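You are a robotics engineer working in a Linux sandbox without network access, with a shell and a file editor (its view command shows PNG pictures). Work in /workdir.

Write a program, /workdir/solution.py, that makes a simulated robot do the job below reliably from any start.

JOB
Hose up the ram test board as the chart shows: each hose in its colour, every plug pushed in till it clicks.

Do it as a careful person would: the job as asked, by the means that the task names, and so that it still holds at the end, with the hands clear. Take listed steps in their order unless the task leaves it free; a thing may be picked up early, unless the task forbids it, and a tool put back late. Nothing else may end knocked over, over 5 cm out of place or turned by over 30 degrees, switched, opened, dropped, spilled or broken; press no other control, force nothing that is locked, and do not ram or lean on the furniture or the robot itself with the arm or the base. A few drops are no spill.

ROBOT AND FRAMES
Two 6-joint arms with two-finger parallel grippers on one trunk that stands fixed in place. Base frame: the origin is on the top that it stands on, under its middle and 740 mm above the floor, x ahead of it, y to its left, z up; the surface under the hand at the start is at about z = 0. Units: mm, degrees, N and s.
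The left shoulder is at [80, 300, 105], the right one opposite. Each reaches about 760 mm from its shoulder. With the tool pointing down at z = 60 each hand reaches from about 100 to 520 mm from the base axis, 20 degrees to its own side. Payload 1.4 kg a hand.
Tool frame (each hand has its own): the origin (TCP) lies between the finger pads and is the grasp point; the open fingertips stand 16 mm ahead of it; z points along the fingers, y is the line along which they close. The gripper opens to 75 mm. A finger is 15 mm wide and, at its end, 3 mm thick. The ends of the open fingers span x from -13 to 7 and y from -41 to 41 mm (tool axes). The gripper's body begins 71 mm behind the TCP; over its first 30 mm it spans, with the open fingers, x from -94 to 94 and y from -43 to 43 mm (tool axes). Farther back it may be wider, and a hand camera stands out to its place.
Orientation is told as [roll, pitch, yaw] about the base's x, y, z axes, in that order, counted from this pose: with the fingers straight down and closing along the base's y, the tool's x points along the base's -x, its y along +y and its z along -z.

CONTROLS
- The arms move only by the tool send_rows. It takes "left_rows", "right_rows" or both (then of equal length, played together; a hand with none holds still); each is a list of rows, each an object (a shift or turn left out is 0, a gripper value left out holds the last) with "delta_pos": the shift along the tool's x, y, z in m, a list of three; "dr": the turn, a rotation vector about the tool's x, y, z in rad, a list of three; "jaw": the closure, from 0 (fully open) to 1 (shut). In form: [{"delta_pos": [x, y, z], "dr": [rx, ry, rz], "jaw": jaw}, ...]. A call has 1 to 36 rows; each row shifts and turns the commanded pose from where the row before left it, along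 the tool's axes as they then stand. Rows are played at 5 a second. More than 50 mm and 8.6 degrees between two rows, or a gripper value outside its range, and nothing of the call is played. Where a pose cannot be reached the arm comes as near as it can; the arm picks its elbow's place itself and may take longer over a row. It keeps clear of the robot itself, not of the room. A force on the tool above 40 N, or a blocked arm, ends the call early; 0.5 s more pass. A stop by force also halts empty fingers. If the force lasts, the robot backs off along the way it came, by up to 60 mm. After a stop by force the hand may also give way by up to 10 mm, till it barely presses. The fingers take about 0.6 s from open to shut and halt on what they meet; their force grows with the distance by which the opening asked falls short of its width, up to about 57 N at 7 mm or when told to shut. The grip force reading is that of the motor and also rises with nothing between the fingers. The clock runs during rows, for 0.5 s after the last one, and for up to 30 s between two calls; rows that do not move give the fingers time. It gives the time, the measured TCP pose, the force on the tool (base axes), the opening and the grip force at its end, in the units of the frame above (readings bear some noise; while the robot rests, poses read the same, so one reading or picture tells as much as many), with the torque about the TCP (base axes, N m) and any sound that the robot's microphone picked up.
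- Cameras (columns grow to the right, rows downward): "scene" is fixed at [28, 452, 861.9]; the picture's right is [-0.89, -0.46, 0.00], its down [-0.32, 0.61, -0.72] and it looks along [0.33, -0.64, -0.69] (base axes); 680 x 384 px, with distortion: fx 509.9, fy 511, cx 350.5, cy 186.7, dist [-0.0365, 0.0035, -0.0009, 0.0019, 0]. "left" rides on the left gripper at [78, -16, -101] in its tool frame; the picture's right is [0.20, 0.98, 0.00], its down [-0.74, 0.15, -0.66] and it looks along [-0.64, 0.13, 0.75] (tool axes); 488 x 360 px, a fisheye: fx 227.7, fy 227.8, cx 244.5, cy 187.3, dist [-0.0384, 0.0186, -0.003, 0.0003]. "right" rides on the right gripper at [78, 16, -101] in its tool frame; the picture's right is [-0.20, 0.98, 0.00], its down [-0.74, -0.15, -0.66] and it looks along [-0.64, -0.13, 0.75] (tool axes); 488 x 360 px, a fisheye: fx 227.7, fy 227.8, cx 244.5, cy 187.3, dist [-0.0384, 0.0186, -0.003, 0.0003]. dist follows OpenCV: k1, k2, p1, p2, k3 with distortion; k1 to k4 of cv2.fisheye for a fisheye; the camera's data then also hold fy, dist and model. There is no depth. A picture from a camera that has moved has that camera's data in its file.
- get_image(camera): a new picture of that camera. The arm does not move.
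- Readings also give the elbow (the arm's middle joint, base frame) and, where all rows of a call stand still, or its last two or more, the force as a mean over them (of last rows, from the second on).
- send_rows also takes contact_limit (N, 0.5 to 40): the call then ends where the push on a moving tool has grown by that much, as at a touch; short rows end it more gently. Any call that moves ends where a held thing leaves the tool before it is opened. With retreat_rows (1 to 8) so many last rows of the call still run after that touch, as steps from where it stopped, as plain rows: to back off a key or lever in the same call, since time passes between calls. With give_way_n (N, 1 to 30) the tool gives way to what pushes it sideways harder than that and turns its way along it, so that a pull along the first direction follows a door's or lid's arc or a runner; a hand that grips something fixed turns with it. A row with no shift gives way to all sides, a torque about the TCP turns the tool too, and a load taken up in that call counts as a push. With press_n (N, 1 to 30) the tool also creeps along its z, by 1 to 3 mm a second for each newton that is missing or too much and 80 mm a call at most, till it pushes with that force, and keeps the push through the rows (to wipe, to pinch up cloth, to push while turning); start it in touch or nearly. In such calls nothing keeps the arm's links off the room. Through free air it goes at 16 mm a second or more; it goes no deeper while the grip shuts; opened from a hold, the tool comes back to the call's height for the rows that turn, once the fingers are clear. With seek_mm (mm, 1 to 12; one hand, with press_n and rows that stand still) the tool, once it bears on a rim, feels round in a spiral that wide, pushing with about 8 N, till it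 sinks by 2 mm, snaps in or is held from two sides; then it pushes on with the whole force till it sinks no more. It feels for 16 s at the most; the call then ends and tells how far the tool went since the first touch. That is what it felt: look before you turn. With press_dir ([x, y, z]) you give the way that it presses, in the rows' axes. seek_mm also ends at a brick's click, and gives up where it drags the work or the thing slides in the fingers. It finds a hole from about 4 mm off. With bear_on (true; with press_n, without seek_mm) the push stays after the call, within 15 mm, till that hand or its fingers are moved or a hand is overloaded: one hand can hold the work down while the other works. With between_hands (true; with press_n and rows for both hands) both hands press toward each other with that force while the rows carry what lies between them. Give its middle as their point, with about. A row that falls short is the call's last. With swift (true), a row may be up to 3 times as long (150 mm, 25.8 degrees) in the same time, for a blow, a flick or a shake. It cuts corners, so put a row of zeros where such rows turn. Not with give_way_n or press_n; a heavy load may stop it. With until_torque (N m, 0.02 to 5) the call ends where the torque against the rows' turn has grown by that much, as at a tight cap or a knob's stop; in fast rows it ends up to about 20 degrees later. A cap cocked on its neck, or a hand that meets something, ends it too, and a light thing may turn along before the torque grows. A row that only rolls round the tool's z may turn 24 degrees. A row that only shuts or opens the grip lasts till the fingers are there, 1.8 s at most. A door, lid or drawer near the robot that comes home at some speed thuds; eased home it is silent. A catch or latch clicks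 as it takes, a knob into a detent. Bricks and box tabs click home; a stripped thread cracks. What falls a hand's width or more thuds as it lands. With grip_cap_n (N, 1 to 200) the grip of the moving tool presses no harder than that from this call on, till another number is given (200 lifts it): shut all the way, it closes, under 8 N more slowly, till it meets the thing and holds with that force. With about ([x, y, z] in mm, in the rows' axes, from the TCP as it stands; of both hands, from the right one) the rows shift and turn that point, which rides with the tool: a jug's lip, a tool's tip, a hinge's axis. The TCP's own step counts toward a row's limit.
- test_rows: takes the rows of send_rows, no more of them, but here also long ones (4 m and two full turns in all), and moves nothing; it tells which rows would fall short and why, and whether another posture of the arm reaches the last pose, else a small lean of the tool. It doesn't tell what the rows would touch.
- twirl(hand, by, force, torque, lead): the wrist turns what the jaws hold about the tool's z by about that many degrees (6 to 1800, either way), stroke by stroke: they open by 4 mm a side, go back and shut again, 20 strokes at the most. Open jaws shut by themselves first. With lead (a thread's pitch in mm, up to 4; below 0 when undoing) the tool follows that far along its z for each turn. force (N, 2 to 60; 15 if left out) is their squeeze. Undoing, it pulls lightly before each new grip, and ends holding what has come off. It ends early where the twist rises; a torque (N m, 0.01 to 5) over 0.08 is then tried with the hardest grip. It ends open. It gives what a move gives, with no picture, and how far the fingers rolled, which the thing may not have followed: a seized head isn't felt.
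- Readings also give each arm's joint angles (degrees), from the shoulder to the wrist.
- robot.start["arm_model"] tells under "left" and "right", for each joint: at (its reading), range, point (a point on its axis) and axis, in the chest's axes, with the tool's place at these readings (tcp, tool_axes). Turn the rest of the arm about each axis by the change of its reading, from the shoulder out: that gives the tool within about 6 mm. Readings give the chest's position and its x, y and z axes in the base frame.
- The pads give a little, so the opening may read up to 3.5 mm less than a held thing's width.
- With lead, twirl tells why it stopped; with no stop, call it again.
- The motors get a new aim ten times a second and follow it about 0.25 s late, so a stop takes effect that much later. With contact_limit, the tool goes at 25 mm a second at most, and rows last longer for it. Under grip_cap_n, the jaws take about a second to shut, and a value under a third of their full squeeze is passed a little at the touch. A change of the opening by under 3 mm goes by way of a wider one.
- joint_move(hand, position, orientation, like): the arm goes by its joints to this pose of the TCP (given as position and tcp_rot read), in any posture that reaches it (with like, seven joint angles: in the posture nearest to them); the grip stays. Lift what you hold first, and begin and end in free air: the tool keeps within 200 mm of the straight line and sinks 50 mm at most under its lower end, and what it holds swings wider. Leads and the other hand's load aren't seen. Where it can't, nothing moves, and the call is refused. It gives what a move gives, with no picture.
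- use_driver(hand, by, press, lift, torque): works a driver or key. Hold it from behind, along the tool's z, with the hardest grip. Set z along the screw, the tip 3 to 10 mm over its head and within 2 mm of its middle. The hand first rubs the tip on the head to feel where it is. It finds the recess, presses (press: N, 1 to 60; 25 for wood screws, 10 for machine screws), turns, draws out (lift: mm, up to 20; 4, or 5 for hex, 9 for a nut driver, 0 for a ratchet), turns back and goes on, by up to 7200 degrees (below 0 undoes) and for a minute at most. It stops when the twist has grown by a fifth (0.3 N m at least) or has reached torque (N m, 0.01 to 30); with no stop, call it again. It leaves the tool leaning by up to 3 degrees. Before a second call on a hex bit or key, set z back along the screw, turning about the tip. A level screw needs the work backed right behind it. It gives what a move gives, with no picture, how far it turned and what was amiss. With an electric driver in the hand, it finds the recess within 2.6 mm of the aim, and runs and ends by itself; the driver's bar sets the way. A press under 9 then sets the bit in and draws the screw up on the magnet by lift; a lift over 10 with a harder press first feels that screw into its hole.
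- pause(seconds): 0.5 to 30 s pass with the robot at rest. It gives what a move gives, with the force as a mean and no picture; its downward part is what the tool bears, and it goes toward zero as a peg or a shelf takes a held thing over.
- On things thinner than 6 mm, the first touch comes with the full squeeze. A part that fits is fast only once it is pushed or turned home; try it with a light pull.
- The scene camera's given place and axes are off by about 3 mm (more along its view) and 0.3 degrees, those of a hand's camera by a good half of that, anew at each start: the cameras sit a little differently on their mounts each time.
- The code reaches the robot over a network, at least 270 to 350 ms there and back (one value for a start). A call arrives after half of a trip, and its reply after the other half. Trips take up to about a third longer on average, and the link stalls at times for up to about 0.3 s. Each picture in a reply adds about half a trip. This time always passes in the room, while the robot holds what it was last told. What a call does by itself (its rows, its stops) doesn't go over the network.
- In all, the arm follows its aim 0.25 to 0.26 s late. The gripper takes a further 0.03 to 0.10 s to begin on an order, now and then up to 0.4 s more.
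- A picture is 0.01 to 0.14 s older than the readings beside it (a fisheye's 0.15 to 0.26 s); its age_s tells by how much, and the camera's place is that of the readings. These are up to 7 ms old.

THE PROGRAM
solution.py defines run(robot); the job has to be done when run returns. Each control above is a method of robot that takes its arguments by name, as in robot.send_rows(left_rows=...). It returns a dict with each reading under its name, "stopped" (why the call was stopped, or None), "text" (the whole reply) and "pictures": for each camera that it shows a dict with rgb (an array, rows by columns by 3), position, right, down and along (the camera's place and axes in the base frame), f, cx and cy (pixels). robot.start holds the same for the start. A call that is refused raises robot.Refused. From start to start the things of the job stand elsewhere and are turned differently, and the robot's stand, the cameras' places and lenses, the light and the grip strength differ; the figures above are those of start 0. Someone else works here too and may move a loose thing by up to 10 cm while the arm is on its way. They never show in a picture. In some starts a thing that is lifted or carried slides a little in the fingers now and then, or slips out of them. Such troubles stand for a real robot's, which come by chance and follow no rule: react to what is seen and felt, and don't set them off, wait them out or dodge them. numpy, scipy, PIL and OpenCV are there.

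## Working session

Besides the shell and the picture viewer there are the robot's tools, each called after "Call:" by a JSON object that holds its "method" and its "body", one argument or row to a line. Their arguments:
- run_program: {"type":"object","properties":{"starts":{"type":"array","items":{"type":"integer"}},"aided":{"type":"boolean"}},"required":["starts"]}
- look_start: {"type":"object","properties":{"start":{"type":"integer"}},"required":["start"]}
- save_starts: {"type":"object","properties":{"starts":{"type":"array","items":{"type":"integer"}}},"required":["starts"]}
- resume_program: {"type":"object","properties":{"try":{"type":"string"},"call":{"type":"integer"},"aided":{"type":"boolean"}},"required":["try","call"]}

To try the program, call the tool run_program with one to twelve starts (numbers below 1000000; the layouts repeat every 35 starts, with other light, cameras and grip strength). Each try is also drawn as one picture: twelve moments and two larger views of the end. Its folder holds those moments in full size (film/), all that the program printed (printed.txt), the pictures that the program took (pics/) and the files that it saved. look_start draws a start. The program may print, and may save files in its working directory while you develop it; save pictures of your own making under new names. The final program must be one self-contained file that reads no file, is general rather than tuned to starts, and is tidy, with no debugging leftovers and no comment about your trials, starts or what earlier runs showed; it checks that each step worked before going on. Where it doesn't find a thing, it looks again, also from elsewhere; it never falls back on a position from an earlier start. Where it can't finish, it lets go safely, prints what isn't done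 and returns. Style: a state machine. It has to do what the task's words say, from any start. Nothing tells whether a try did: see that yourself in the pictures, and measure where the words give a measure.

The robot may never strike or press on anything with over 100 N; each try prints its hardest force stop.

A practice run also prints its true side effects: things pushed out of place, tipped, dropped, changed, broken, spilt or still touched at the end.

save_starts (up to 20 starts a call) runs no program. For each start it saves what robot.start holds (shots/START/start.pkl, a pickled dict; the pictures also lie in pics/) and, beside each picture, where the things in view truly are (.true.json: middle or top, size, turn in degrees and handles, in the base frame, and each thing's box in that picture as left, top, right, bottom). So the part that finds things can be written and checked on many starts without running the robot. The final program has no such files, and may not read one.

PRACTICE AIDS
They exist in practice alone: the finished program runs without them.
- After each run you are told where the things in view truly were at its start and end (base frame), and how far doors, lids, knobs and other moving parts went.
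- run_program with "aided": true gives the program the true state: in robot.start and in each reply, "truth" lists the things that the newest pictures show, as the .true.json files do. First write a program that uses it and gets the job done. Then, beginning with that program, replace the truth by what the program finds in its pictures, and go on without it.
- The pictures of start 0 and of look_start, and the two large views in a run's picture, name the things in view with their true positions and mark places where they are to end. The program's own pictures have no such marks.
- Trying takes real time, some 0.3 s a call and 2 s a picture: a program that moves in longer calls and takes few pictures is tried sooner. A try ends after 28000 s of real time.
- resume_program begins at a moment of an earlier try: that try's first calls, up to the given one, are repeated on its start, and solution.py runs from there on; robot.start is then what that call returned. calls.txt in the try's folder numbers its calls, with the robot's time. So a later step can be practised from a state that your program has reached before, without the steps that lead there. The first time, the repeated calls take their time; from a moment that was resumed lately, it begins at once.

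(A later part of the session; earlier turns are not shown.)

```bash
cd /workdir && sed -n 100,178p runs/025_start308/log.txt | cut -c1-260; sed -n 232,275p runs/025_start308/calls.txt; grep -c "REFUSED joint_move" runs/0{19,20,21,22,24,25}_*/log.txt 2>/dev/null | grep -v ":0"
```

```text
[223 754] STATE pick ('blue', 'TAIL1', 'A1') [] 
[223 754]   inspect right [ 274.5 -465.8    7.5] hd 159
[227 768]   found [ 274.9 -465.9    5.9] off [ 0.4 -0.2 -1.6] hd 159 tilt 88 scores [0.96, 0.98] truth blue  [-0.9 -0.1  2.1] tilt 88 yaw -112.0
[229 772]   exact [-0.1 -0.1 -1.5] 1.7 [0.96, 0.97, 0.99, 0.99]
[229 772]   exact [-0.5  0.6  0. ] 0.3 [0.99]
[235 788]   NUT pick right 17.4  slant -88 truth [-0.5  0.1  0.3] tilt 88 mine 90
[235 788]   take right op 12.2 hd -20 slant -88 at [-4.4  0.  10.3] tipz 1.3 crowd 0.69
[237 796] STATE hand_over ('blue', 'TAIL1', 'A1') ['right'] 
[238 802]    call send_rows stopped in row 16 (right hand): the arm was blocked; the commanded pose is now the measure {}
[238 802]    CUT right [ -5. -32.  83.  91. 114. -10.] tcp [ 195. -387.  324.] slack -3; crowd 1.63 hose 0.80 cramp 1.63 path [[16.0, -42.0, 96.0, 76.0, 146.0, -17.0], [13.0, -41.0, 94.0, 73.0, 143.0, -16.0], [5.0, -38.0, 86.0, 63.0, 133.0, -16.0], [-3.0, -34.
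[238 802]   SETBACK hand_over a move was cut short line [1652, 1144, 2090, 1014] ['travel', 'play', 'play']
[238 802] STATE hand_over ('blue', 'TAIL1', 'A1') ['right'] 
[239 802]    REFUSED joint_move it found no way there; nothing moved
[239 802]    sync right [0. 0. 0. 0. 0. 0.] 0.0
[240 807]    call send_rows stopped in row 14 (right hand): the arm was blocked; the commanded pose is now the measure {}
[240 807]    CUT right [ -2. -25.  82.  90. 107. -12.] tcp [ 232. -365.  310.] slack -2; crowd 1.54 hose 0.98 cramp 1.54 path [[-5.0, -32.0, 83.0, 91.0, 114.0, -10.0], [-5.0, -31.0, 82.0, 86.0, 113.0, -11.0], [-4.0, -29.0, 79.0, 71.0, 110.0, -12.0], [-3.0, -26
[240 807]   SETBACK hand_over a move was cut short line [1652, 1144, 2090, 1014] ['travel', 'play', 'play']
[240 807] STATE hand_over ('blue', 'TAIL1', 'A1') ['right'] 
[241 809]    sync right [ 0.  -0.2  0.8  0.9 -0.4 -0.1] 1.7
[242 812]    call send_rows stopped in row 14 (right hand): the force on the tool passed its limit at 40 N (the readin {}
[242 812]    CUT right [ -3. -17.  78.  91. 109.  10.] tcp [ 263. -358.  300.] slack -3; crowd 1.66 hose 0.98 cramp 1.66 path [[-2.0, -25.0, 82.0, 90.0, 107.0, -12.0], [-2.0, -24.0, 78.0, 87.0, 107.0, -6.0], [-1.0, -19.0, 69.0, 78.0, 109.0, 10.0], [0.0, -15.0,
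[242 812]   SETBACK hand_over a move was cut short line [1652, 1144, 2090, 1014] ['travel', 'play', 'play']
[242 812] STATE hand_over ('blue', 'TAIL1', 'A1') ['right'] 
[243 812]    REFUSED joint_move it found no way there; nothing moved
[243 812]    sync right [0. 0. 0. 0. 0. 0.] 0.0
[244 817]    call send_rows stopped in row 15 (right hand): the force on the tool passed its limit at 40 N (the readin {}
[244 817]    CUT right [-10. -19.  77.  91. 101.  -3.] tcp [ 252. -368.  308.] slack -3; crowd 1.67 hose 0.98 cramp 1.67 path [[-3.0, -17.0, 78.0, 91.0, 109.0, 10.0], [-3.0, -17.0, 77.0, 87.0, 107.0, 8.0], [-5.0, -19.0, 73.0, 75.0, 102.0, 2.0], [-8.0, -20.0, 6
[244 817]   SETBACK hand_over a move was cut short line [1652, 1144, 2090, 1014] ['travel', 'play', 'play']
[244 817] STATE hand_over ('blue', 'TAIL1', 'A1') ['right'] 
[245 817]    REFUSED joint_move it found no way there; nothing moved
[245 817]    sync right [0. 0. 0. 0. 0. 0.] 0.0
[246 822]    call send_rows stopped in row 17 (right hand): the arm was blocked; the commanded pose is now the measure {}
[246 822]    CUT right [-20. -19.  76.  91.  99.   9.] tcp [ 244. -386.  309.] slack -3; crowd 1.65 hose 0.98 cramp 1.65 path [[-10.0, -19.0, 77.0, 91.0, 101.0, -3.0], [-11.0, -19.0, 76.0, 88.0, 100.0, -2.0], [-14.0, -19.0, 75.0, 75.0, 97.0, 4.0], [-17.0, -19.
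[246 822]   SETBACK hand_over a move was cut short line [1652, 1144, 2090, 1014] ['travel', 'play', 'play']
[246 822] STATE hand_over ('blue', 'TAIL1', 'A1') ['right'] 
[247 822]    REFUSED joint_move it found no way there; nothing moved
[247 822]    sync right [0. 0. 0. 0. 0. 0.] 0.0
[248 828]    call send_rows stopped in row 16 (right hand): the force on the tool passed its limit at 47 N (the readin {}
[248 828]    CUT right [ -6. -24.  78.  91. 109. -13.] tcp [ 227. -384.  324.] slack -3; crowd 1.69 hose 0.77 cramp 1.69 path [[-20.0, -19.0, 76.0, 91.0, 99.0, 9.0], [-17.0, -20.0, 75.0, 87.0, 101.0, 4.0], [-9.0, -23.0, 70.0, 74.0, 106.0, -10.0], [-1.0, -25.0,
[248 828]   SETBACK hand_over a move was cut short line [1652, 1144, 2090, 1014] ['travel', 'play', 'play']
[248 828] STATE hand_over ('blue', 'TAIL1', 'A1') ['right'] 
[249 828]    REFUSED joint_move it found no way there; nothing moved
[249 828]    sync right [0. 0. 0. 0. 0. 0.] 0.0
[251 836]    call send_rows stopped in row 11 (right hand): the force on the tool passed its limit at 40 N (the readin {}
[251 836]    CUT right [ -2. -22.  78.  91. 114.  11.] tcp [ 243. -367.  317.] slack -3; crowd 1.69 hose 0.98 cramp 1.69 path [[-10.0, -21.0, 78.0, 73.0, 115.0, -2.0], [-8.0, -22.0, 76.0, 71.0, 116.0, 2.0], [-3.0, -23.0, 71.0, 66.0, 120.0, 12.0], [2.0, -25.0, 
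[251 836]   SETBACK hand_over a move was cut short line [1652, 1144, 2090, 1014] ['travel', 'play', 'play']
[251 836] STATE hand_over ('blue', 'TAIL1', 'A1') ['right'] 
[252 836]    REFUSED joint_move it found no way there; nothing moved
[252 836]    sync right [0. 0. 0. 0. 0. 0.] 0.0
[253 841]    call send_rows stopped in row 16 (right hand): the arm was blocked; the commanded pose is now the measure {}
[253 841]    CUT right [  8. -33.  85.  90. 119.  11.] tcp [ 211. -357.  319.] slack -2; crowd 1.55 hose 0.98 cramp 1.55 path [[-2.0, -22.0, 78.0, 91.0, 114.0, 11.0], [-1.0, -23.0, 78.0, 87.0, 115.0, 11.0], [2.0, -27.0, 79.0, 73.0, 117.0, 12.0], [5.0, -31.0, 8
[253 841]   SETBACK hand_over a move was cut short line [1652, 1144, 2090, 1014] ['travel', 'play', 'play']
[253 841] STATE hand_over ('blue', 'TAIL1', 'A1') ['right'] 
[254 843]    sync right [-0.7 -0.4  0.5  0.9 -0.8 -0.8] 1.8
[256 849]    call send_rows stopped in row 5 (right hand): the force on the tool passed its limit at 40 N (the reading {}
[256 849]    CUT right [  8. -26.  83.  92. 129.  23.] tcp [ 232. -369.  319.] slack -4; crowd 1.71 hose 0.98 cramp 1.71 path [[10.0, -27.0, 74.0, 63.0, 151.0, 23.0], [12.0, -26.0, 73.0, 62.0, 144.0, 26.0], [17.0, -23.0, 72.0, 59.0, 125.0, 34.0], [22.0, -19.0,
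[256 849]   SETBACK hand_over a move was cut short line [1652, 1144, 2090, 1014] ['travel', 'play', 'play']
[256 849] STATE hand_over ('blue', 'TAIL1', 'A1') ['right'] 
[257 849]    REFUSED joint_move it found no way there; nothing moved
[257 849]    sync right [0. 0. 0. 0. 0. 0.] 0.0
[260 869]   inspect left [370.3 104.4  73.2] hd 0
[261 870]    sync left [-0.1  0.   0.   0.   0.   0. ] 1.3
[265 882]   found [357.7 113.3  70.6] off [-12.6   8.9  -2.7] hd -67 tilt 3 scores [0.8, 0.73] truth blue  [-0.7  1.7  4.4] tilt 4 yaw -73.0
[265 882]   held [419.3 -23.4 340.6] x_z -0.57 rise 2 drift [13.6  9.3 -3.4]
[265 882]   approach cost 0.2 clear 17 bulge 14 slant 61 tight 0.00
[267 887]   exact [-1.9  0.2  1.9] 4.5 [0.71, 0.78, 0.88, 0.88]
[273 903]   NUT hand_over left 22.9  slant 61 truth [0.8 0.7 3.6] tilt 3 mine 7
[273 903]   take left op 14.7 hd -12 slant 61 at [-5.4  0.   6.5] tipz 64.9 crowd 0.74
[273 903]   twist 0 holder at [419.8 -23.6 341. ] rise 2 hd 124
[273 903] STATE let_go ('blue', 'TAIL1', 'A1') ['left', 'right'] 
[277 919] PLAN ['TAIL1', 'NOSE1', 'OUT'] ['right TAIL1 hd -25 c 5.7', 'left A1 hd -65 c 0.3']
[277 919] STATE hand_over ('blue', 'TAIL1', 'A1') ['left'] 
[281 942]   inspect right [283.7  74.8  98.5] hd 0
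[285 952]   found [283.8 108.3  97.8] off [ 0.1 33.5 -0.8] hd -136 tilt 5 scores [0.87, 0.83] truth blue  [-0.8 -3.3  3.2] tilt 4 yaw -50.0
[285 952]   held [137.1  54.3 329. ] x_z -0.31 rise 25 drift [ 4.7 34.4 -0.7]
[285 952]   approach cost 1.5 clear 6 bulge 15 slant 55 tight 0.00
[287 957]   exact [ 0.9  2.6 -0.9] 4.1 [0.87, 0.76, 0.12, 0.12]
[287 957]   take right op 45.3 hd -258 
[287 957]   SETBACK hand_over the blue plug has moved line [1668, 2017, 1534] ['take', 'take']
232 782.9 s send_rows
233 786.5 s send_rows
234 788.1 s send_rows
235 788.4 s get_image
236 790.6 s send_rows
237 796.3 s send_rows
238 801.7 s send_rows
239 806.9 s send_rows
240 808.6 s joint_move
241 812.1 s send_rows
242 816.9 s send_rows
243 822.5 s send_rows
244 827.5 s send_rows
245 833.0 s send_rows
246 836.0 s send_rows
247 841.1 s send_rows
248 842.9 s joint_move
249 847.5 s send_rows
250 849.1 s send_rows
251 856.8 s send_rows
252 861.2 s send_rows
253 869.0 s pause
254 870.3 s joint_move
255 876.0 s send_rows
256 876.3 s get_image
257 881.7 s send_rows
258 882.0 s get_image
259 887.1 s send_rows
260 887.4 s get_image
261 890.9 s send_rows
262 894.2 s send_rows
263 897.5 s send_rows
264 901.1 s send_rows
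265 902.9 s send_rows
266 903.2 s get_image
267 909.2 s send_rows
268 914.1 s send_rows
269 915.8 s send_rows
270 918.6 s send_rows
271 926.5 s send_rows
272 929.1 s send_rows
273 933.7 s send_rows
274 941.5 s pause
275 947.8 s send_rows
runs/025_start308/log.txt:7
```

```bash
cd /workdir && cat lib/60_plan.py; grep -n "SETBACK\|STATE plan\|STATE plug\|STATE unplug\|plan \[" runs/025_start343/log.txt | cut -c1-200 | head -60
```

```text
# ---------------------------------------------------------------- which hose next, and which hand to which port

# The chart: each hose's colour and its two ports.
HOSES = [('black', 'OUT', 'P'), ('orange', 'NOSE1', 'B1'), ('blue', 'TAIL1', 'A1'), ('blue', 'TAIL2', 'A2'),
         ('orange', 'NOSE2', 'B2')]
HIGH_OVER_PORT = 95.0
PUSHES = [(14, 2.0), (18, 4.5)]  # the force, and by how many degrees the plug is rocked meanwhile
UNFIT, SAME_HAND = 99.0, 6.0

RESTING_SPAN, RESTING_FORCE = 190.0, 7.0  # for a plug that is stood loosely in a port's mouth

# A plug's way to a port: a cost for each heading of the hand and each slant of its grip, and the hose's share of it.
Seat = namedtuple('Seat', 'hand port costs leading')


def seat_steps(room, port, grips):
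    """For each heading and grip the tool's poses high over a port, half way down, with the plug home, and drawn back."""
    home = pose(about(2, HEADINGS[:, None]), room.seated(port)[:3, 3]) @ inv(grips)
    return np.stack([shifted(home, HIGH_OVER_PORT * UP), shifted(home, 45 * UP), home, backed(home, HOVER)], 2)


def seat_costs(rig, hand, port, grips, limit=0.85):
    """For each heading and grip, a cost for how tight it is to plug in; the arm must also have room to press."""
    steps = seat_steps(rig.room, port, grips)
    q = inverse(hand, steps)
    tight, within = np.full(q.shape[:2], 2.0), np.nonzero(slack(q).min(-1) > 3)
    home = q[within][:, 2]
    pressing = home + PUSHES[-1][0] * bending(hand, home, grips[within[1]])
    tight[within] = np.maximum(rig.crowding({hand: q[within]}, opening=13.5, alone=True).max(-1),
                               cramp(hand, pressing, arm_shape(hand, pressing, 13.0)) - 0.2)
    costs = 10 * tight ** 2 + np.maximum(25 - slack(q).min(-1), 0) / 30 + 5 * rig.room.squash(hand, steps[:, :, 2])
    return np.where(tight < limit, costs, UNFIT)


def leading_costs(room, port, far_port, anchored):
    """For each heading at a port, a cost for how badly the hose leads from the hand toward its other port."""
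    plugs, far = pose(about(2, HEADINGS), room.survey.port(port) + 45 * UP), room.seated(far_port)
    astray = wrap(HEADINGS - heading(far[:3, 3] - plugs[0, :3, 3]))
    return ((astray / 130) ** 2 + anchored * 10 * tension(plugs, far) ** 2)[:, None]


def make_plan(rig, hoses, colours):
    """The best order for the hoses that begins with one of these colours, and the seats for its first hose.

    Where only one hand gets at both ports, the other one stands the second plug in the mouth of a free port for it."""
    room, links = rig.room, rig.room.links
    leading = cache(partial(leading_costs, room))

    @cache
    def beside(hand, port, other):
        room.links = links + [other[1:]] if other else links
        costs = seat_costs(rig, hand, port, grip_at(SLANTS)) + SLANT_COSTS
        room.links = links
        return costs

    @cache
    def best_seats(hose, earlier):
        def seat(hand, port, *leads):
            costs = np.max([beside(hand, port, other) for other in earlier or [None]], 0)
            return Seat(hand, port, costs + leading(port, *leads), leading(port, *leads))

        taken, options = {port for link in (*links, *earlier, hose) for port in link}, []
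        for (a, b), hand in product(permutations(hose[1:]), SIDE):
            options.append((0.0, [seat(hand, a, b, False), seat(OTHER[hand], b, a, True)]))
            for spare in (port for port in PORTS if port not in taken):
                span = norm(np.subtract(PORTS[spare], PORTS[a]))
                options.append((SAME_HAND + ((span - RESTING_SPAN) / 30) ** 2 + seat(hand, spare, a, False).costs.min(),
                                [seat(hand, a, spare, False), seat(OTHER[hand], spare, a, True), seat(hand, b, a, True)]))
        over_arch = 2.0 * ('NOSE1' in hose and 'TAIL1' in taken)
        totals = [cost + sum(c + c * c / 16 for c in (seat.costs.min() for seat in seats)) for cost, seats in options]
        return min(totals) + over_arch, options[np.argmin(totals)][1]

    order = min((order for order in permutations(hoses) if order[0][0] in colours),
                key=lambda order: sum(0.99 ** i * best_seats(hose, frozenset(order[:i]))[0] for i, hose in enumerate(order)))
    return list(order), best_seats(order[0], frozenset())[1]
21:[72 240] STATE plug_first ('orange', 'NOSE2', 'B2') ['left', 'right'] 
28:[86 284] STATE plug_second ('orange', 'NOSE2', 'B2') ['left'] NOSE2
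49:[126 418] STATE plug_first ('blue', 'TAIL2', 'A2') ['left', 'right'] 
52:[129 430]   SETBACK plug_first the plug has shifted in the left hand line [1782] []
64:[146 491] STATE plug_first ('blue', 'TAIL2', 'A2') ['left', 'right'] 
71:[160 535] STATE plug_second ('blue', 'TAIL2', 'A2') ['right'] TAIL2
82:[185 617] STATE plug_second ('blue', 'TAIL2', 'A2') ['left'] TAIL2
114:[253 861] STATE plug_first ('blue', 'TAIL1', 'A1') ['left', 'right'] 
121:[268 918] STATE plug_second ('blue', 'TAIL1', 'A1') ['left'] TAIL1
152:[336 1178] STATE plug_first ('orange', 'NOSE1', 'B1') ['left', 'right'] 
159:[351 1229] STATE plug_second ('orange', 'NOSE1', 'B1') ['left'] NOSE1
160:[360 1262]   SETBACK plug_second the plug does not go into B1 line [1795, 1745] ['push_in']
161:[360 1262] STATE unplug ('orange', 'NOSE1', 'B1') ['left'] NOSE1
182:[393 1383] STATE plug_first ('orange', 'NOSE1', 'B1') ['left', 'right'] 
189:[407 1429] STATE plug_second ('orange', 'NOSE1', 'B1') ['left'] NOSE1
190:[416 1465]   SETBACK plug_second the plug does not go into B1 line [1795, 1745] ['push_in']
191:[416 1465] STATE unplug ('orange', 'NOSE1', 'B1') ['left'] NOSE1
218:[457 1619] STATE plug_first ('orange', 'NOSE1', 'B1') ['left', 'right'] 
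225:[471 1667] STATE plug_second ('orange', 'NOSE1', 'B1') ['left'] NOSE1
255:[549 1948]   SETBACK plug_second the plug does not go into B1 line [1795, 1745] ['push_in']
256:[549 1948] STATE unplug ('orange', 'NOSE1', 'B1') ['left'] NOSE1
282:[588 2108] STATE plug_first ('orange', 'NOSE1', 'B1') ['left', 'right'] 
289:[603 2156] STATE plug_second ('orange', 'NOSE1', 'B1') ['left'] NOSE1
319:[667 2383] STATE plug_first ('black', 'OUT', 'P') ['left', 'right'] 
326:[680 2425] STATE plug_second ('black', 'OUT', 'P') ['right'] OUT
```

```bash
cd /workdir && for s in 343 322; do echo == $s; grep -n "NOSE1\|PLAN\|SETBACK\|B1" runs/025_start$s/log.txt | grep -v "STATE \(search\|pick\|hand_over\)" | cut -c1-220 | tail -42; done; sed -n 152,162p runs/025_start343/log.txt | cut -c1-250; sed -n 225,256p runs/025_start343/log.txt | cut -c1-250; sed -n 289,297p runs/025_start343/log.txt | cut -c1-250
```

```text
== 343
86:[196 653] PLAN ['TAIL1', 'NOSE1', 'OUT'] ['right TAIL1 hd -25 c 5.4', 'left A1 hd -70 c 0.4']
104:[238 805] PLAN ['TAIL1', 'NOSE1', 'OUT'] ['right TAIL1 hd -25 c 5.4', 'left A1 hd -70 c 0.4']
125:[280 961] PLAN ['NOSE1', 'OUT'] ['right NOSE1 hd 10 c 3.7', 'left B1 hd -25 c 4.4']
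141:[313 1074] STATE let_go ('orange', 'NOSE1', 'B1') ['left', 'right'] 
142:[318 1100] PLAN ['NOSE1', 'OUT'] ['right NOSE1 hd 10 c 3.7', 'left B1 hd -25 c 4.4']
152:[336 1178] STATE plug_first ('orange', 'NOSE1', 'B1') ['left', 'right'] 
156:[347 1212]   PORT NOSE1 right hd 10 slant 61 hover [ 0.8 -1.2  6.9] lean [0.1 0.1] op 15.0  truth [-3.8 -0.4  3.1] z 72.0 tilt 2 | hard 10@43 soft 4@36 right [ 67. -14. 143.   6. 137.  37.] tcp [280. -63.  77.] slack
159:[351 1229] STATE plug_second ('orange', 'NOSE1', 'B1') ['left'] NOSE1
160:[360 1262]   SETBACK plug_second the plug does not go into B1 line [1795, 1745] ['push_in']
161:[360 1262] STATE unplug ('orange', 'NOSE1', 'B1') ['left'] NOSE1
170:[374 1311] PLAN ['NOSE1', 'OUT'] ['right NOSE1 hd 10 c 3.7', 'left B1 hd -25 c 4.4']
171:[374 1311] STATE let_go ('orange', 'NOSE1', 'B1') ['left', 'right'] 
172:[378 1329] PLAN ['NOSE1', 'OUT'] ['right NOSE1 hd 10 c 3.7', 'left B1 hd -25 c 4.4']
182:[393 1383] STATE plug_first ('orange', 'NOSE1', 'B1') ['left', 'right'] 
186:[403 1412]   PORT NOSE1 right hd 10 slant 55 hover [ 0.9 -0.7  6.8] lean [0.1 0.4] op 13.0  truth [ 2.3 -0.   3.2] z 72.0 tilt 2 | soft 9@36 right [ 64. -13. 138.  15. 132.  39.] tcp [281. -62.  77.] slack 37; crowd 
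189:[407 1429] STATE plug_second ('orange', 'NOSE1', 'B1') ['left'] NOSE1
190:[416 1465]   SETBACK plug_second the plug does not go into B1 line [1795, 1745] ['push_in']
191:[416 1465] STATE unplug ('orange', 'NOSE1', 'B1') ['left'] NOSE1
200:[431 1515] PLAN ['NOSE1', 'OUT'] ['right NOSE1 hd 10 c 3.7', 'left B1 hd -25 c 4.4']
201:[431 1515] STATE let_go ('orange', 'NOSE1', 'B1') ['left', 'right'] 
202:[436 1537] PLAN ['NOSE1', 'OUT'] ['right NOSE1 hd 10 c 3.7', 'left B1 hd -25 c 4.4']
218:[457 1619] STATE plug_first ('orange', 'NOSE1', 'B1') ['left', 'right'] 
222:[467 1650]   PORT NOSE1 right hd 10 slant 55 hover [ 1.2 -0.4  6.6] lean [-0.2  0.4] op 15.1  truth [ 2.  -1.2  3.4] z 72.0 tilt 2 | soft 9@36 right [ 65. -12. 138.  15. 132.  39.] tcp [280. -61.  77.] slack 37; crow
225:[471 1667] STATE plug_second ('orange', 'NOSE1', 'B1') ['left'] NOSE1
226:[480 1700]   PORT B1 left hd -40 slant 61 hover [ 5.5 -1.4 19.9] lean [-3.4  2.7] op 13.1  truth [2.6 2.3 0.1] z 84.0 tilt 4 | hard 6@5 soft -11@36 left [ 89.  24. 106.  -0. 132.  29.] tcp [ 164. -191.   66.] slack 4
230:[490 1734]   PORT B1 left hd -40 slant 61 hover [ 7.6 -0.8 12.4] lean [-6.6  1.4] op 13.1  truth [1.5 0.7 0.8] z 77.0 tilt 7 | hard 7@8 soft -8@36 left [ 90.  24. 109. -10. 134.  26.] tcp [ 168. -196.   69.] slack 44
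234:[500 1769]   PORT B1 left hd -39 slant 61 hover [-2.8  2.4  8.2] lean [3.5 0. ] op 13.1  truth [ 2.2  2.1 -0.1] z 72.0 tilt 3 | hard 13@5 soft -13@36 left [ 88.  25. 100.  10. 129.  31.] tcp [ 164. -196.   76.] slack
241:[519 1830]   PORT B1 left hd -38 slant 61 hover [2.3 3.9 8.3] lean [-0.5 -0.6] op 13.1  truth [ 2.4  2.6 -0.3] z 72.0 tilt 1 | soft -9@36 left [ 89.  25. 102.   3. 132.  29.] tcp [ 164. -200.   76.] slack 46; crowd 0
245:[530 1873]   PORT B1 left hd -39 slant 61 hover [10.2  2.8 11.9] lean [-8.5  0.7] op 13.1  truth [2.3 1.9 0.3] z 76.0 tilt 9 | hard 7@8 soft -6@36 left [ 90.  25. 110. -13. 135.  24.] tcp [ 168. -199.   70.] slack 43
249:[541 1916]   PORT B1 left hd -38 slant 61 hover [-5.6  5.9  8.5] lean [8.  1.2] op 13.1  truth [ 1.8  1.9 -1.3] z 71.0 tilt 8 | soft -7@36 left [ 89.  27.  94.  16. 128.  34.] tcp [ 157. -201.   78.] slack 50; crowd 
255:[549 1948]   SETBACK plug_second the plug does not go into B1 line [1795, 1745] ['push_in']
256:[549 1948] STATE unplug ('orange', 'NOSE1', 'B1') ['left'] NOSE1
265:[563 2002] PLAN ['NOSE1', 'OUT'] ['right NOSE1 hd 10 c 3.7', 'left B1 hd -25 c 5.6']
266:[563 2002] STATE let_go ('orange', 'NOSE1', 'B1') ['left', 'right'] 
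267:[568 2028] PLAN ['NOSE1', 'OUT'] ['right NOSE1 hd 10 c 3.7', 'left B1 hd -25 c 5.6']
282:[588 2108] STATE plug_first ('orange', 'NOSE1', 'B1') ['left', 'right'] 
286:[599 2138]   PORT NOSE1 right hd 10 slant 61 hover [ 0.9 -0.2  6.8] lean [-0.2  0.5] op 14.9  truth [ 1.2 -1.1  2.2] z 71.0 tilt 1 | hard 8@43 soft 7@36 right [ 68. -14. 143.   6. 138.  37.] tcp [280. -61.  77.] slac
289:[603 2156] STATE plug_second ('orange', 'NOSE1', 'B1') ['left'] NOSE1
290:[612 2188]   PORT B1 left hd -39 slant 61 hover [ 2.5  0.4 10. ] lean [-1.1  0.4] op 12.9  truth [3.3 1.4 2. ] z 76.0 tilt 2 | hard 8@5 soft -15@36 left [ 88.  24. 104.   2. 131.  29.] tcp [ 169. -194.   73.] slack 4
294:[622 2222]   PORT B1 left hd -40 slant 61 hover [ 6.5 -1.4 10.9] lean [-6.4  1.2] op 12.9  truth [2.5 1.4 2.2] z 77.0 tilt 7 | hard 5@8 soft -12@36 left [ 89.  24. 110.  -9. 134.  25.] tcp [ 172. -193.   71.] slack 4
298:[632 2257]   PORT B1 left hd -39 slant 61 hover [-3.2  0.9  7.6] lean [3.4 0.1] op 12.9  truth [ 3.  -0.   2.5] z 74.0 tilt 2 | hard 10@5 soft -17@36 left [ 88.  25. 100.  10. 128.  31.] tcp [ 168. -193.   76.] slack
302:[638 2282] PLAN ['OUT'] ['left OUT hd -100 c 0.0', 'right P hd 10 c 4.8']
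== 322
61:[161 538] PLAN ['TAIL2', 'TAIL1', 'NOSE1', 'OUT'] ['left TAIL2 hd -75 c 1.6', 'right NOSE1 hd 10 c 2.6', 'left A2 hd -65 c 1.4']
87:[218 734]   PORT NOSE1 right hd 10 slant 61 hover [1.2 0.3 6.7] lean [-0.2  0.4] op 13.4  truth [ 2.1 -0.5  3.3] z 72.0 tilt 2 | hard 10@43 right [ 69.  -2. 134.   5. 139.  39.] tcp [279. -13.  78.] slack 39; crowd 0.
101:[247 833] PLAN ['TAIL1', 'NOSE1', 'OUT'] ['left TAIL1 hd -75 c 0.6', 'right A1 hd 10 c 2.7']
120:[289 971] PLAN ['TAIL1', 'NOSE1', 'OUT'] ['left TAIL1 hd -75 c 0.6', 'right A1 hd 10 c 2.7']
152:[351 1186] PLAN ['NOSE1', 'OUT'] ['right NOSE1 hd 10 c 3.7', 'left B1 hd -15 c 4.0']
169:[383 1293] STATE let_go ('orange', 'NOSE1', 'B1') ['left', 'right'] 
170:[387 1314] PLAN ['NOSE1', 'OUT'] ['right NOSE1 hd 10 c 3.7', 'left B1 hd -15 c 4.0']
180:[400 1369] STATE plug_first ('orange', 'NOSE1', 'B1') ['left', 'right'] 
184:[409 1401]   PORT NOSE1 right hd 10 slant 61 hover [0.4 1.  7.4] lean [0. 0.] op 15.1  truth [-1.2 -0.6  2.6] z 72.0 tilt 3 | hard 9@43 soft 3@36 right [ 68.  -2. 134.   5. 138.  38.] tcp [282. -13.  79.] slack 40; c
187:[413 1418] STATE plug_second ('orange', 'NOSE1', 'B1') ['left'] NOSE1
188:[422 1450]   PORT B1 left hd -26 slant 58 hover [ 3.6 -4.9 15.1] lean [-2.8  3. ] op 13.3  truth [ 6.3 -1.  -0.1] z 79.0 tilt 2 | hard 1@5 soft -15@14 left [ 89.  21. 106.  18. 140.  48.] tcp [ 170. -136.   65.] slac
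194:[432 1479]   PORT B1 left hd -26 slant 58 hover [ 6.3 -2.5  9.9] lean [-6.1  1.6] op 13.3  truth [ 6.  -1.2 -0.7] z 73.0 tilt 5 | hard 6@5 soft -10@14 left [ 90.  21. 108.  12. 144.  45.] tcp [ 173. -141.   72.] slac
198:[442 1514]   PORT B1 left hd -25 slant 58 hover [-2.6 -2.   8.5] lean [2.9 0.2] op 13.3  truth [ 7.6  0.1 -1.4] z 71.0 tilt 4 | hard 12@5 soft -13@36 left [ 88.  23.  99.  27. 136.  50.] tcp [ 168. -143.   75.] slack
203:[450 1536]   PORT B1 left hd -25 slant 58 hover [ 1.4 -1.1  9.2] lean [-1.2  0.8] op 13.3  truth [ 7.9  0.3 -0.2] z 73.0 tilt 1 | hard 9@5 soft -9@36 left [ 90.  22. 103.  21. 140.  48.] tcp [ 168. -142.   72.] slack
208:[459 1568]   PORT B1 left hd -25 slant 58 hover [ 9.2 -1.2  8.8] lean [-8.   1.1] op 13.3  truth [ 5.6 -1.6  0.4] z 73.0 tilt 6 | hard 7@5 soft -9@14 left [ 91.  22. 109.   8. 146.  43.] tcp [ 174. -144.   71.] slack
212:[469 1607]   PORT B1 left hd -25 slant 58 hover [-6.1  0.8  7.1] lean [6.5 0. ] op 13.3  truth [ 7.2  0.6 -2. ] z 69.0 tilt 8 | hard 14@5 soft -14@36 left [ 88.  23.  96.  31. 134.  51.] tcp [ 165. -143.   77.] slack
217:[475 1630]   SETBACK plug_second the plug does not go into B1 line [1795, 1745] ['push_in']
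218:[475 1630] STATE unplug ('orange', 'NOSE1', 'B1') ['left'] NOSE1
227:[492 1685] PLAN ['NOSE1', 'OUT'] ['right NOSE1 hd 10 c 3.7', 'left B1 hd -10 c 4.0']
228:[492 1685] STATE let_go ('orange', 'NOSE1', 'B1') ['left', 'right'] 
229:[498 1713] PLAN ['NOSE1', 'OUT'] ['right NOSE1 hd 10 c 3.7', 'left B1 hd -10 c 4.0']
239:[513 1765] STATE plug_first ('orange', 'NOSE1', 'B1') ['left', 'right'] 
243:[523 1793]   PORT NOSE1 right hd 10 slant 55 hover [-0.2  0.   7.4] lean [-0.1  0.3] op 13.1  truth [ 3.5 -0.5  3.6] z 73.0 tilt 4 | soft 4@36 right [ 66.  -2. 130.  13. 133.  41.] tcp [280. -15.  76.] slack 45; crow
246:[527 1810] STATE plug_second ('orange', 'NOSE1', 'B1') ['left'] NOSE1
247:[537 1845]   PORT B1 left hd -25 slant 58 hover [ 2.6 -0.7 11.2] lean [-1.3  0.9] op 14.8  truth [ 3.5 -0.6  1.8] z 77.0 tilt 5 | hard 9@5 soft -12@36 left [ 89.  22. 102.  21. 140.  48.] tcp [ 171. -144.   72.] slac
253:[547 1874]   PORT B1 left hd -25 slant 58 hover [ 6.5 -1.6  9.5] lean [-5.7  0.8] op 14.8  truth [ 2.2 -1.4  2.6] z 76.0 tilt 10 | hard 9@5 soft -9@14 left [ 90.  22. 106.  13. 144.  45.] tcp [ 173. -144.   73.] slac
257:[557 1908]   PORT B1 left hd -25 slant 58 hover [-1.9  0.7  8. ] lean [ 3.5 -0.3] op 14.7  truth [ 2.8 -1.   1. ] z 73.0 tilt 2 | hard 14@5 soft -11@36 left [ 89.  23.  98.  28. 136.  50.] tcp [ 167. -144.   77.] sla
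262:[565 1931]   PORT B1 left hd -25 slant 58 hover [ 0.7 -1.   8.7] lean [-0.8  0.2] op 14.7  truth [4.  0.5 1.4] z 74.0 tilt 5 | hard 12@5 soft -9@36 left [ 89.  22. 102.  22. 140.  48.] tcp [ 169. -145.   75.] slack 3
268:[576 1968]   PORT B1 left hd -25 slant 58 hover [ 8.  -1.4  8.5] lean [-7.6  0.7] op 14.5  truth [ 2.2 -1.1  1.6] z 74.0 tilt 10 | hard 9@5 soft -9@14 left [ 91.  22. 108.   9. 145.  43.] tcp [ 174. -144.   75.] slac
272:[586 2007]   PORT B1 left hd -24 slant 58 hover [-6.8  0.9  7.7] lean [ 6.4 -0.4] op 13.3  truth [ 6.2 -0.2  1.5] z 73.0 tilt 4 | soft -13@36 left [ 88.  24.  95.  32. 134.  51.] tcp [ 164. -144.   79.] slack 44; cro
277:[592 2030]   SETBACK plug_second the plug does not go into B1 line [1795, 1745] ['push_in']
278:[592 2030] STATE unplug ('orange', 'NOSE1', 'B1') ['left'] NOSE1
287:[607 2084] PLAN ['NOSE1', 'OUT'] ['right NOSE1 hd 10 c 3.7', 'left B1 hd -10 c 4.0']
288:[607 2084] STATE let_go ('orange', 'NOSE1', 'B1') ['left', 'right'] 
289:[613 2117] PLAN ['NOSE1', 'OUT'] ['right NOSE1 hd 10 c 3.7', 'left B1 hd -10 c 4.0']
299:[627 2170] STATE plug_first ('orange', 'NOSE1', 'B1') ['left', 'right'] 
303:[639 2207]   PORT NOSE1 right hd 10 slant 55 hover [1.2 0.7 8.4] lean [-0.1  0.6] op 13.3  truth [-0.8  0.2  3.6] z 74.0 tilt 2 | soft 6@33 right [ 66.  -2. 129.  14. 133.  40.] tcp [283. -14.  83.] slack 45; crowd 0
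306:[643 2224] STATE plug_second ('orange', 'NOSE1', 'B1') ['left'] NOSE1
307:[652 2258]   PORT B1 left hd -19 slant 58 hover [3.4 2.  8.9] lean [-1.2 -0.6] op 13.3  truth [ 0.3  0.1 -0.9] z 72.0 tilt 6 | soft -5@36 left [ 90.  26.  96.  30. 143.  56.] tcp [ 169. -148.   74.] slack 35; crowd 0
311:[658 2283] PLAN ['OUT'] ['left OUT hd -105 c 0.0', 'right P hd 20 c 6.0']
315:[666 2313]   SETBACK pick the black plug is not where it was expected line [1554, 2003, 1512] ['inspect', 'inspect']
334:[708 2465] PLAN ['OUT'] ['left OUT hd -105 c 0.0', 'right P hd 20 c 6.0']
[336 1178] STATE plug_first ('orange', 'NOSE1', 'B1') ['left', 'right'] 
[336 1178]   wait at [ 33.1  54.1 161.6] axis [0.7 0.1 0.7] tension 0.00 hard 6@43 soft 5@36 right [ 67. -12. 146.   2. 137.  37.] tcp [279. -65.  62.] slack 29; left [ 30.  -2. 105.  31.  46.  15.] tcp [324.  10. 215.] slack 44; crowd 0.42 hose 0.00
[341 1200]   NUT plug_first left 24.5 24.5 slant 61 truth [-2.2 -2.8  2.4] tilt 41 mine 42
[342 1200]   NUT plug_first right 22.4 21.5 slant 61 truth [-4.7 -1.3  3.1] tilt 2 mine 0
[347 1212]   PORT NOSE1 right hd 10 slant 61 hover [ 0.8 -1.2  6.9] lean [0.1 0.1] op 15.0  truth [-3.8 -0.4  3.1] z 72.0 tilt 2 | hard 10@43 soft 4@36 right [ 67. -14. 143.   6. 137.  37.] tcp [280. -63.  77.] slack 32; crowd 0.44 hose 0.00 cramp -2
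[348 1221]    felt 9 [ 1.7  0.5 -3. ] lean [-0.  -0.2] op 15.0 
[349 1226]    push 14 [ 2.8  0.3 -8.8] lean [0.5 0. ] op 15.0 snap
[351 1229] STATE plug_second ('orange', 'NOSE1', 'B1') ['left'] NOSE1
[360 1262]   SETBACK plug_second the plug does not go into B1 line [1795, 1745] ['push_in']
[360 1262] STATE unplug ('orange', 'NOSE1', 'B1') ['left'] NOSE1
[360 1262]   wait at [ 64.8  84.9 125.9] axis [ 0.5 -0.5  0.7] tension 0.00 hard 6@43 soft 6@36 right [ 67. -12. 146.   1. 137.  37.] tcp [280. -64.  61.] slack 29; left [ 36.  24.  63.  78.  67. -15.] tcp [349.  28. 184.] slack 10; crowd 0.54 hose 0
[471 1667] STATE plug_second ('orange', 'NOSE1', 'B1') ['left'] NOSE1
[480 1700]   PORT B1 left hd -40 slant 61 hover [ 5.5 -1.4 19.9] lean [-3.4  2.7] op 13.1  truth [2.6 2.3 0.1] z 84.0 tilt 4 | hard 6@5 soft -11@36 left [ 89.  24. 106.  -0. 132.  29.] tcp [ 164. -191.   66.] slack 46; crowd 0.90 hose 0.00 cramp -1.1
[481 1708]    felt 9 [ 5.7 -4.  14.6] lean [-4.   2.8] op 13.1 
[483 1713]    push 14 [ 8.2 -6.6  8.5] lean [-3.7  2.2] op 13.1  truth [ 0.6 -1.   0.6] z 73.0 tilt 4
[485 1722]    push 18 [ 6.8 -7.7  6.6] lean [-3.3  1.8] op 13.1  truth [ 1.1 -0.3  0.4] z 71.0 tilt 4
[490 1734]   PORT B1 left hd -40 slant 61 hover [ 7.6 -0.8 12.4] lean [-6.6  1.4] op 13.1  truth [1.5 0.7 0.8] z 77.0 tilt 7 | hard 7@8 soft -8@36 left [ 90.  24. 109. -10. 134.  26.] tcp [ 168. -196.   69.] slack 44; crowd 0.90 hose 0.00 cramp -1.02
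[491 1743]    felt 9 [ 9.9 -2.2 10.4] lean [-7.8  1.9] op 13.1 
[493 1748]    push 14 [15.  -4.7 10.4] lean [-8.4  2. ] op 13.1  truth [0.7 0.2 0.8] z 75.0 tilt 9
[495 1756]    push 18 [14.  -5.8  7.9] lean [-8.2  1.9] op 13.1  truth [ 1.5 -0.   0.3] z 72.0 tilt 9
[500 1769]   PORT B1 left hd -39 slant 61 hover [-2.8  2.4  8.2] lean [3.5 0. ] op 13.1  truth [ 2.2  2.1 -0.1] z 72.0 tilt 3 | hard 13@5 soft -13@36 left [ 88.  25. 100.  10. 129.  31.] tcp [ 164. -196.   76.] slack 49; crowd 0.90 hose 0.05 cramp -1
[501 1778]    felt 9 [-1.4  1.   5.3] lean [2.7 0.2] op 13.1 
[503 1783]    push 14 [2.  0.1 6.7] lean [1.8 0.7] op 13.1  truth [ 1.  -1.1  0.3] z 71.0 tilt 2
[505 1791]    push 18 [-0.1  0.3 -5.8] lean [ 3.3 -0.1] op 13.1  truth [ 1.4  0.5 -1.2] z 57.0 tilt 3
[508 1799]    push 14 [-0.4  0.5 -3.6] lean [12.1  0.7] op 13.1  truth [0.6 0.5 0.1] z 60.0 tilt 12
[511 1808]    push 14 [ 2.4 -3.1  5.6] lean [-6.2  1. ] op 13.1  truth [ 1.2  0.1 -0.5] z 69.0 tilt 6
[514 1817]    push 14 [-0.5  0.5 -1.6] lean [19.5  0.8] op 13.1  truth [ 0.7  0.3 -0.2] z 61.0 tilt 20
[519 1830]   PORT B1 left hd -38 slant 61 hover [2.3 3.9 8.3] lean [-0.5 -0.6] op 13.1  truth [ 2.4  2.6 -0.3] z 72.0 tilt 1 | soft -9@36 left [ 89.  25. 102.   3. 132.  29.] tcp [ 164. -200.   76.] slack 46; crowd 0.90 hose 0.11 cramp -1.61
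[521 1847]    felt 14 [ 4.3 -0.2  4.9] lean [-1.1 -0.1] op 13.1 
[523 1852]    push 14 [ 8.3 -1.1  6.1] lean [-2.2  0.1] op 13.1  truth [2.  1.  0.9] z 71.0 tilt 3
[525 1860]    push 18 [ 9.2 -0.8  6. ] lean [-2.3 -0.1] op 13.1  truth [ 1.1  0.7 -0. ] z 70.0 tilt 3
[530 1873]   PORT B1 left hd -39 slant 61 hover [10.2  2.8 11.9] lean [-8.5  0.7] op 13.1  truth [2.3 1.9 0.3] z 76.0 tilt 9 | hard 7@8 soft -6@36 left [ 90.  25. 110. -13. 135.  24.] tcp [ 168. -199.   70.] slack 43; crowd 0.90 hose 0.03 cramp -0.88
[532 1889]    felt 12 [12.9 -1.2  9.7] lean [-9.5  1.4] op 13.1 
[534 1894]    push 14 [18.7 -0.3 10.7] lean [-10.4   1.5] op 13.1  truth [1.1 1.2 1.7] z 76.0 tilt 11
[536 1903]    push 18 [19.7 -0.6 11.1] lean [-9.5  4. ] op 13.1  truth [1.2 0.5 1.3] z 76.0 tilt 10
[541 1916]   PORT B1 left hd -38 slant 61 hover [-5.6  5.9  8.5] lean [8.  1.2] op 13.1  truth [ 1.8  1.9 -1.3] z 71.0 tilt 8 | soft -7@36 left [ 89.  27.  94.  16. 128.  34.] tcp [ 157. -201.   78.] slack 50; crowd 1.34 hose 0.17 cramp -1.59
[543 1933]    felt 12 [-3.  1.  4.] lean [6.9 1.7] op 13.1 
[545 1938]    push 14 [2.6 1.  4.8] lean [5.9 1.8] op 13.1  truth [1.4 0.9 0.3] z 69.0 tilt 6
[546 1943]    call send_rows  {'left hand out of reach, approached as far as the arm can': "row 20 (row 20: the arm would meet the robot's body; short by 1.0 mm and 3.0 degrees)"}
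[546 1943]    CUT hard 3@8 soft -22@36 left [ 87.  29.  93.  20. 126.  32.] tcp [ 171. -192.   62.] slack 52; crowd 1.10 hose 0.05 cramp -1.52 path [[88.0, 29.0, 96.0, 16.0, 126.0, 33.0], [88.0, 34.0, 104.0, 24.0, 120.0, 33.0], [88.0, 37.0, 96.0, 34.
[547 1944]    sync left [ 0.1 -1.  -0.1 -1.   1.6 -0.5] 1.3
[549 1948]   SETBACK plug_second the plug does not go into B1 line [1795, 1745] ['push_in']
[549 1948] STATE unplug ('orange', 'NOSE1', 'B1') ['left'] NOSE1
[603 2156] STATE plug_second ('orange', 'NOSE1', 'B1') ['left'] NOSE1
[612 2188]   PORT B1 left hd -39 slant 61 hover [ 2.5  0.4 10. ] lean [-1.1  0.4] op 12.9  truth [3.3 1.4 2. ] z 76.0 tilt 2 | hard 8@5 soft -15@36 left [ 88.  24. 104.   2. 131.  29.] tcp [ 169. -194.   73.] slack 47; crowd 0.91 hose 0.01 cramp -1.6
[613 2196]    felt 9 [ 4.2 -0.6  6.7] lean [-1.9  0.3] op 12.9 
[615 2201]    push 14 [ 8.8 -3.6  6.7] lean [-2.8  1.3] op 12.9  truth [2.2 1.1 2.3] z 73.0 tilt 4
[617 2210]    push 18 [ 8.6 -3.5  5.1] lean [-2.6  0.8] op 12.9  truth [ 1.4 -0.9  3. ] z 72.0 tilt 4
[622 2222]   PORT B1 left hd -40 slant 61 hover [ 6.5 -1.4 10.9] lean [-6.4  1.2] op 12.9  truth [2.5 1.4 2.2] z 77.0 tilt 7 | hard 5@8 soft -12@36 left [ 89.  24. 110.  -9. 134.  25.] tcp [ 172. -193.   71.] slack 44; crowd 0.90 hose 0.00 cramp -1.2
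[623 2230]    felt 9 [ 7.5 -2.9  7.2] lean [-7.   1.5] op 12.9 
[625 2235]    push 14 [12.3 -4.8  8.4] lean [-8.   1.7] op 12.9  truth [ 1.7 -0.8  2.8] z 75.0 tilt 9
[627 2244]    push 18 [10.  -7.8  4. ] lean [-7.6  2. ] op 12.9  truth [ 1.  -0.4  2.2] z 70.0 tilt 9
```

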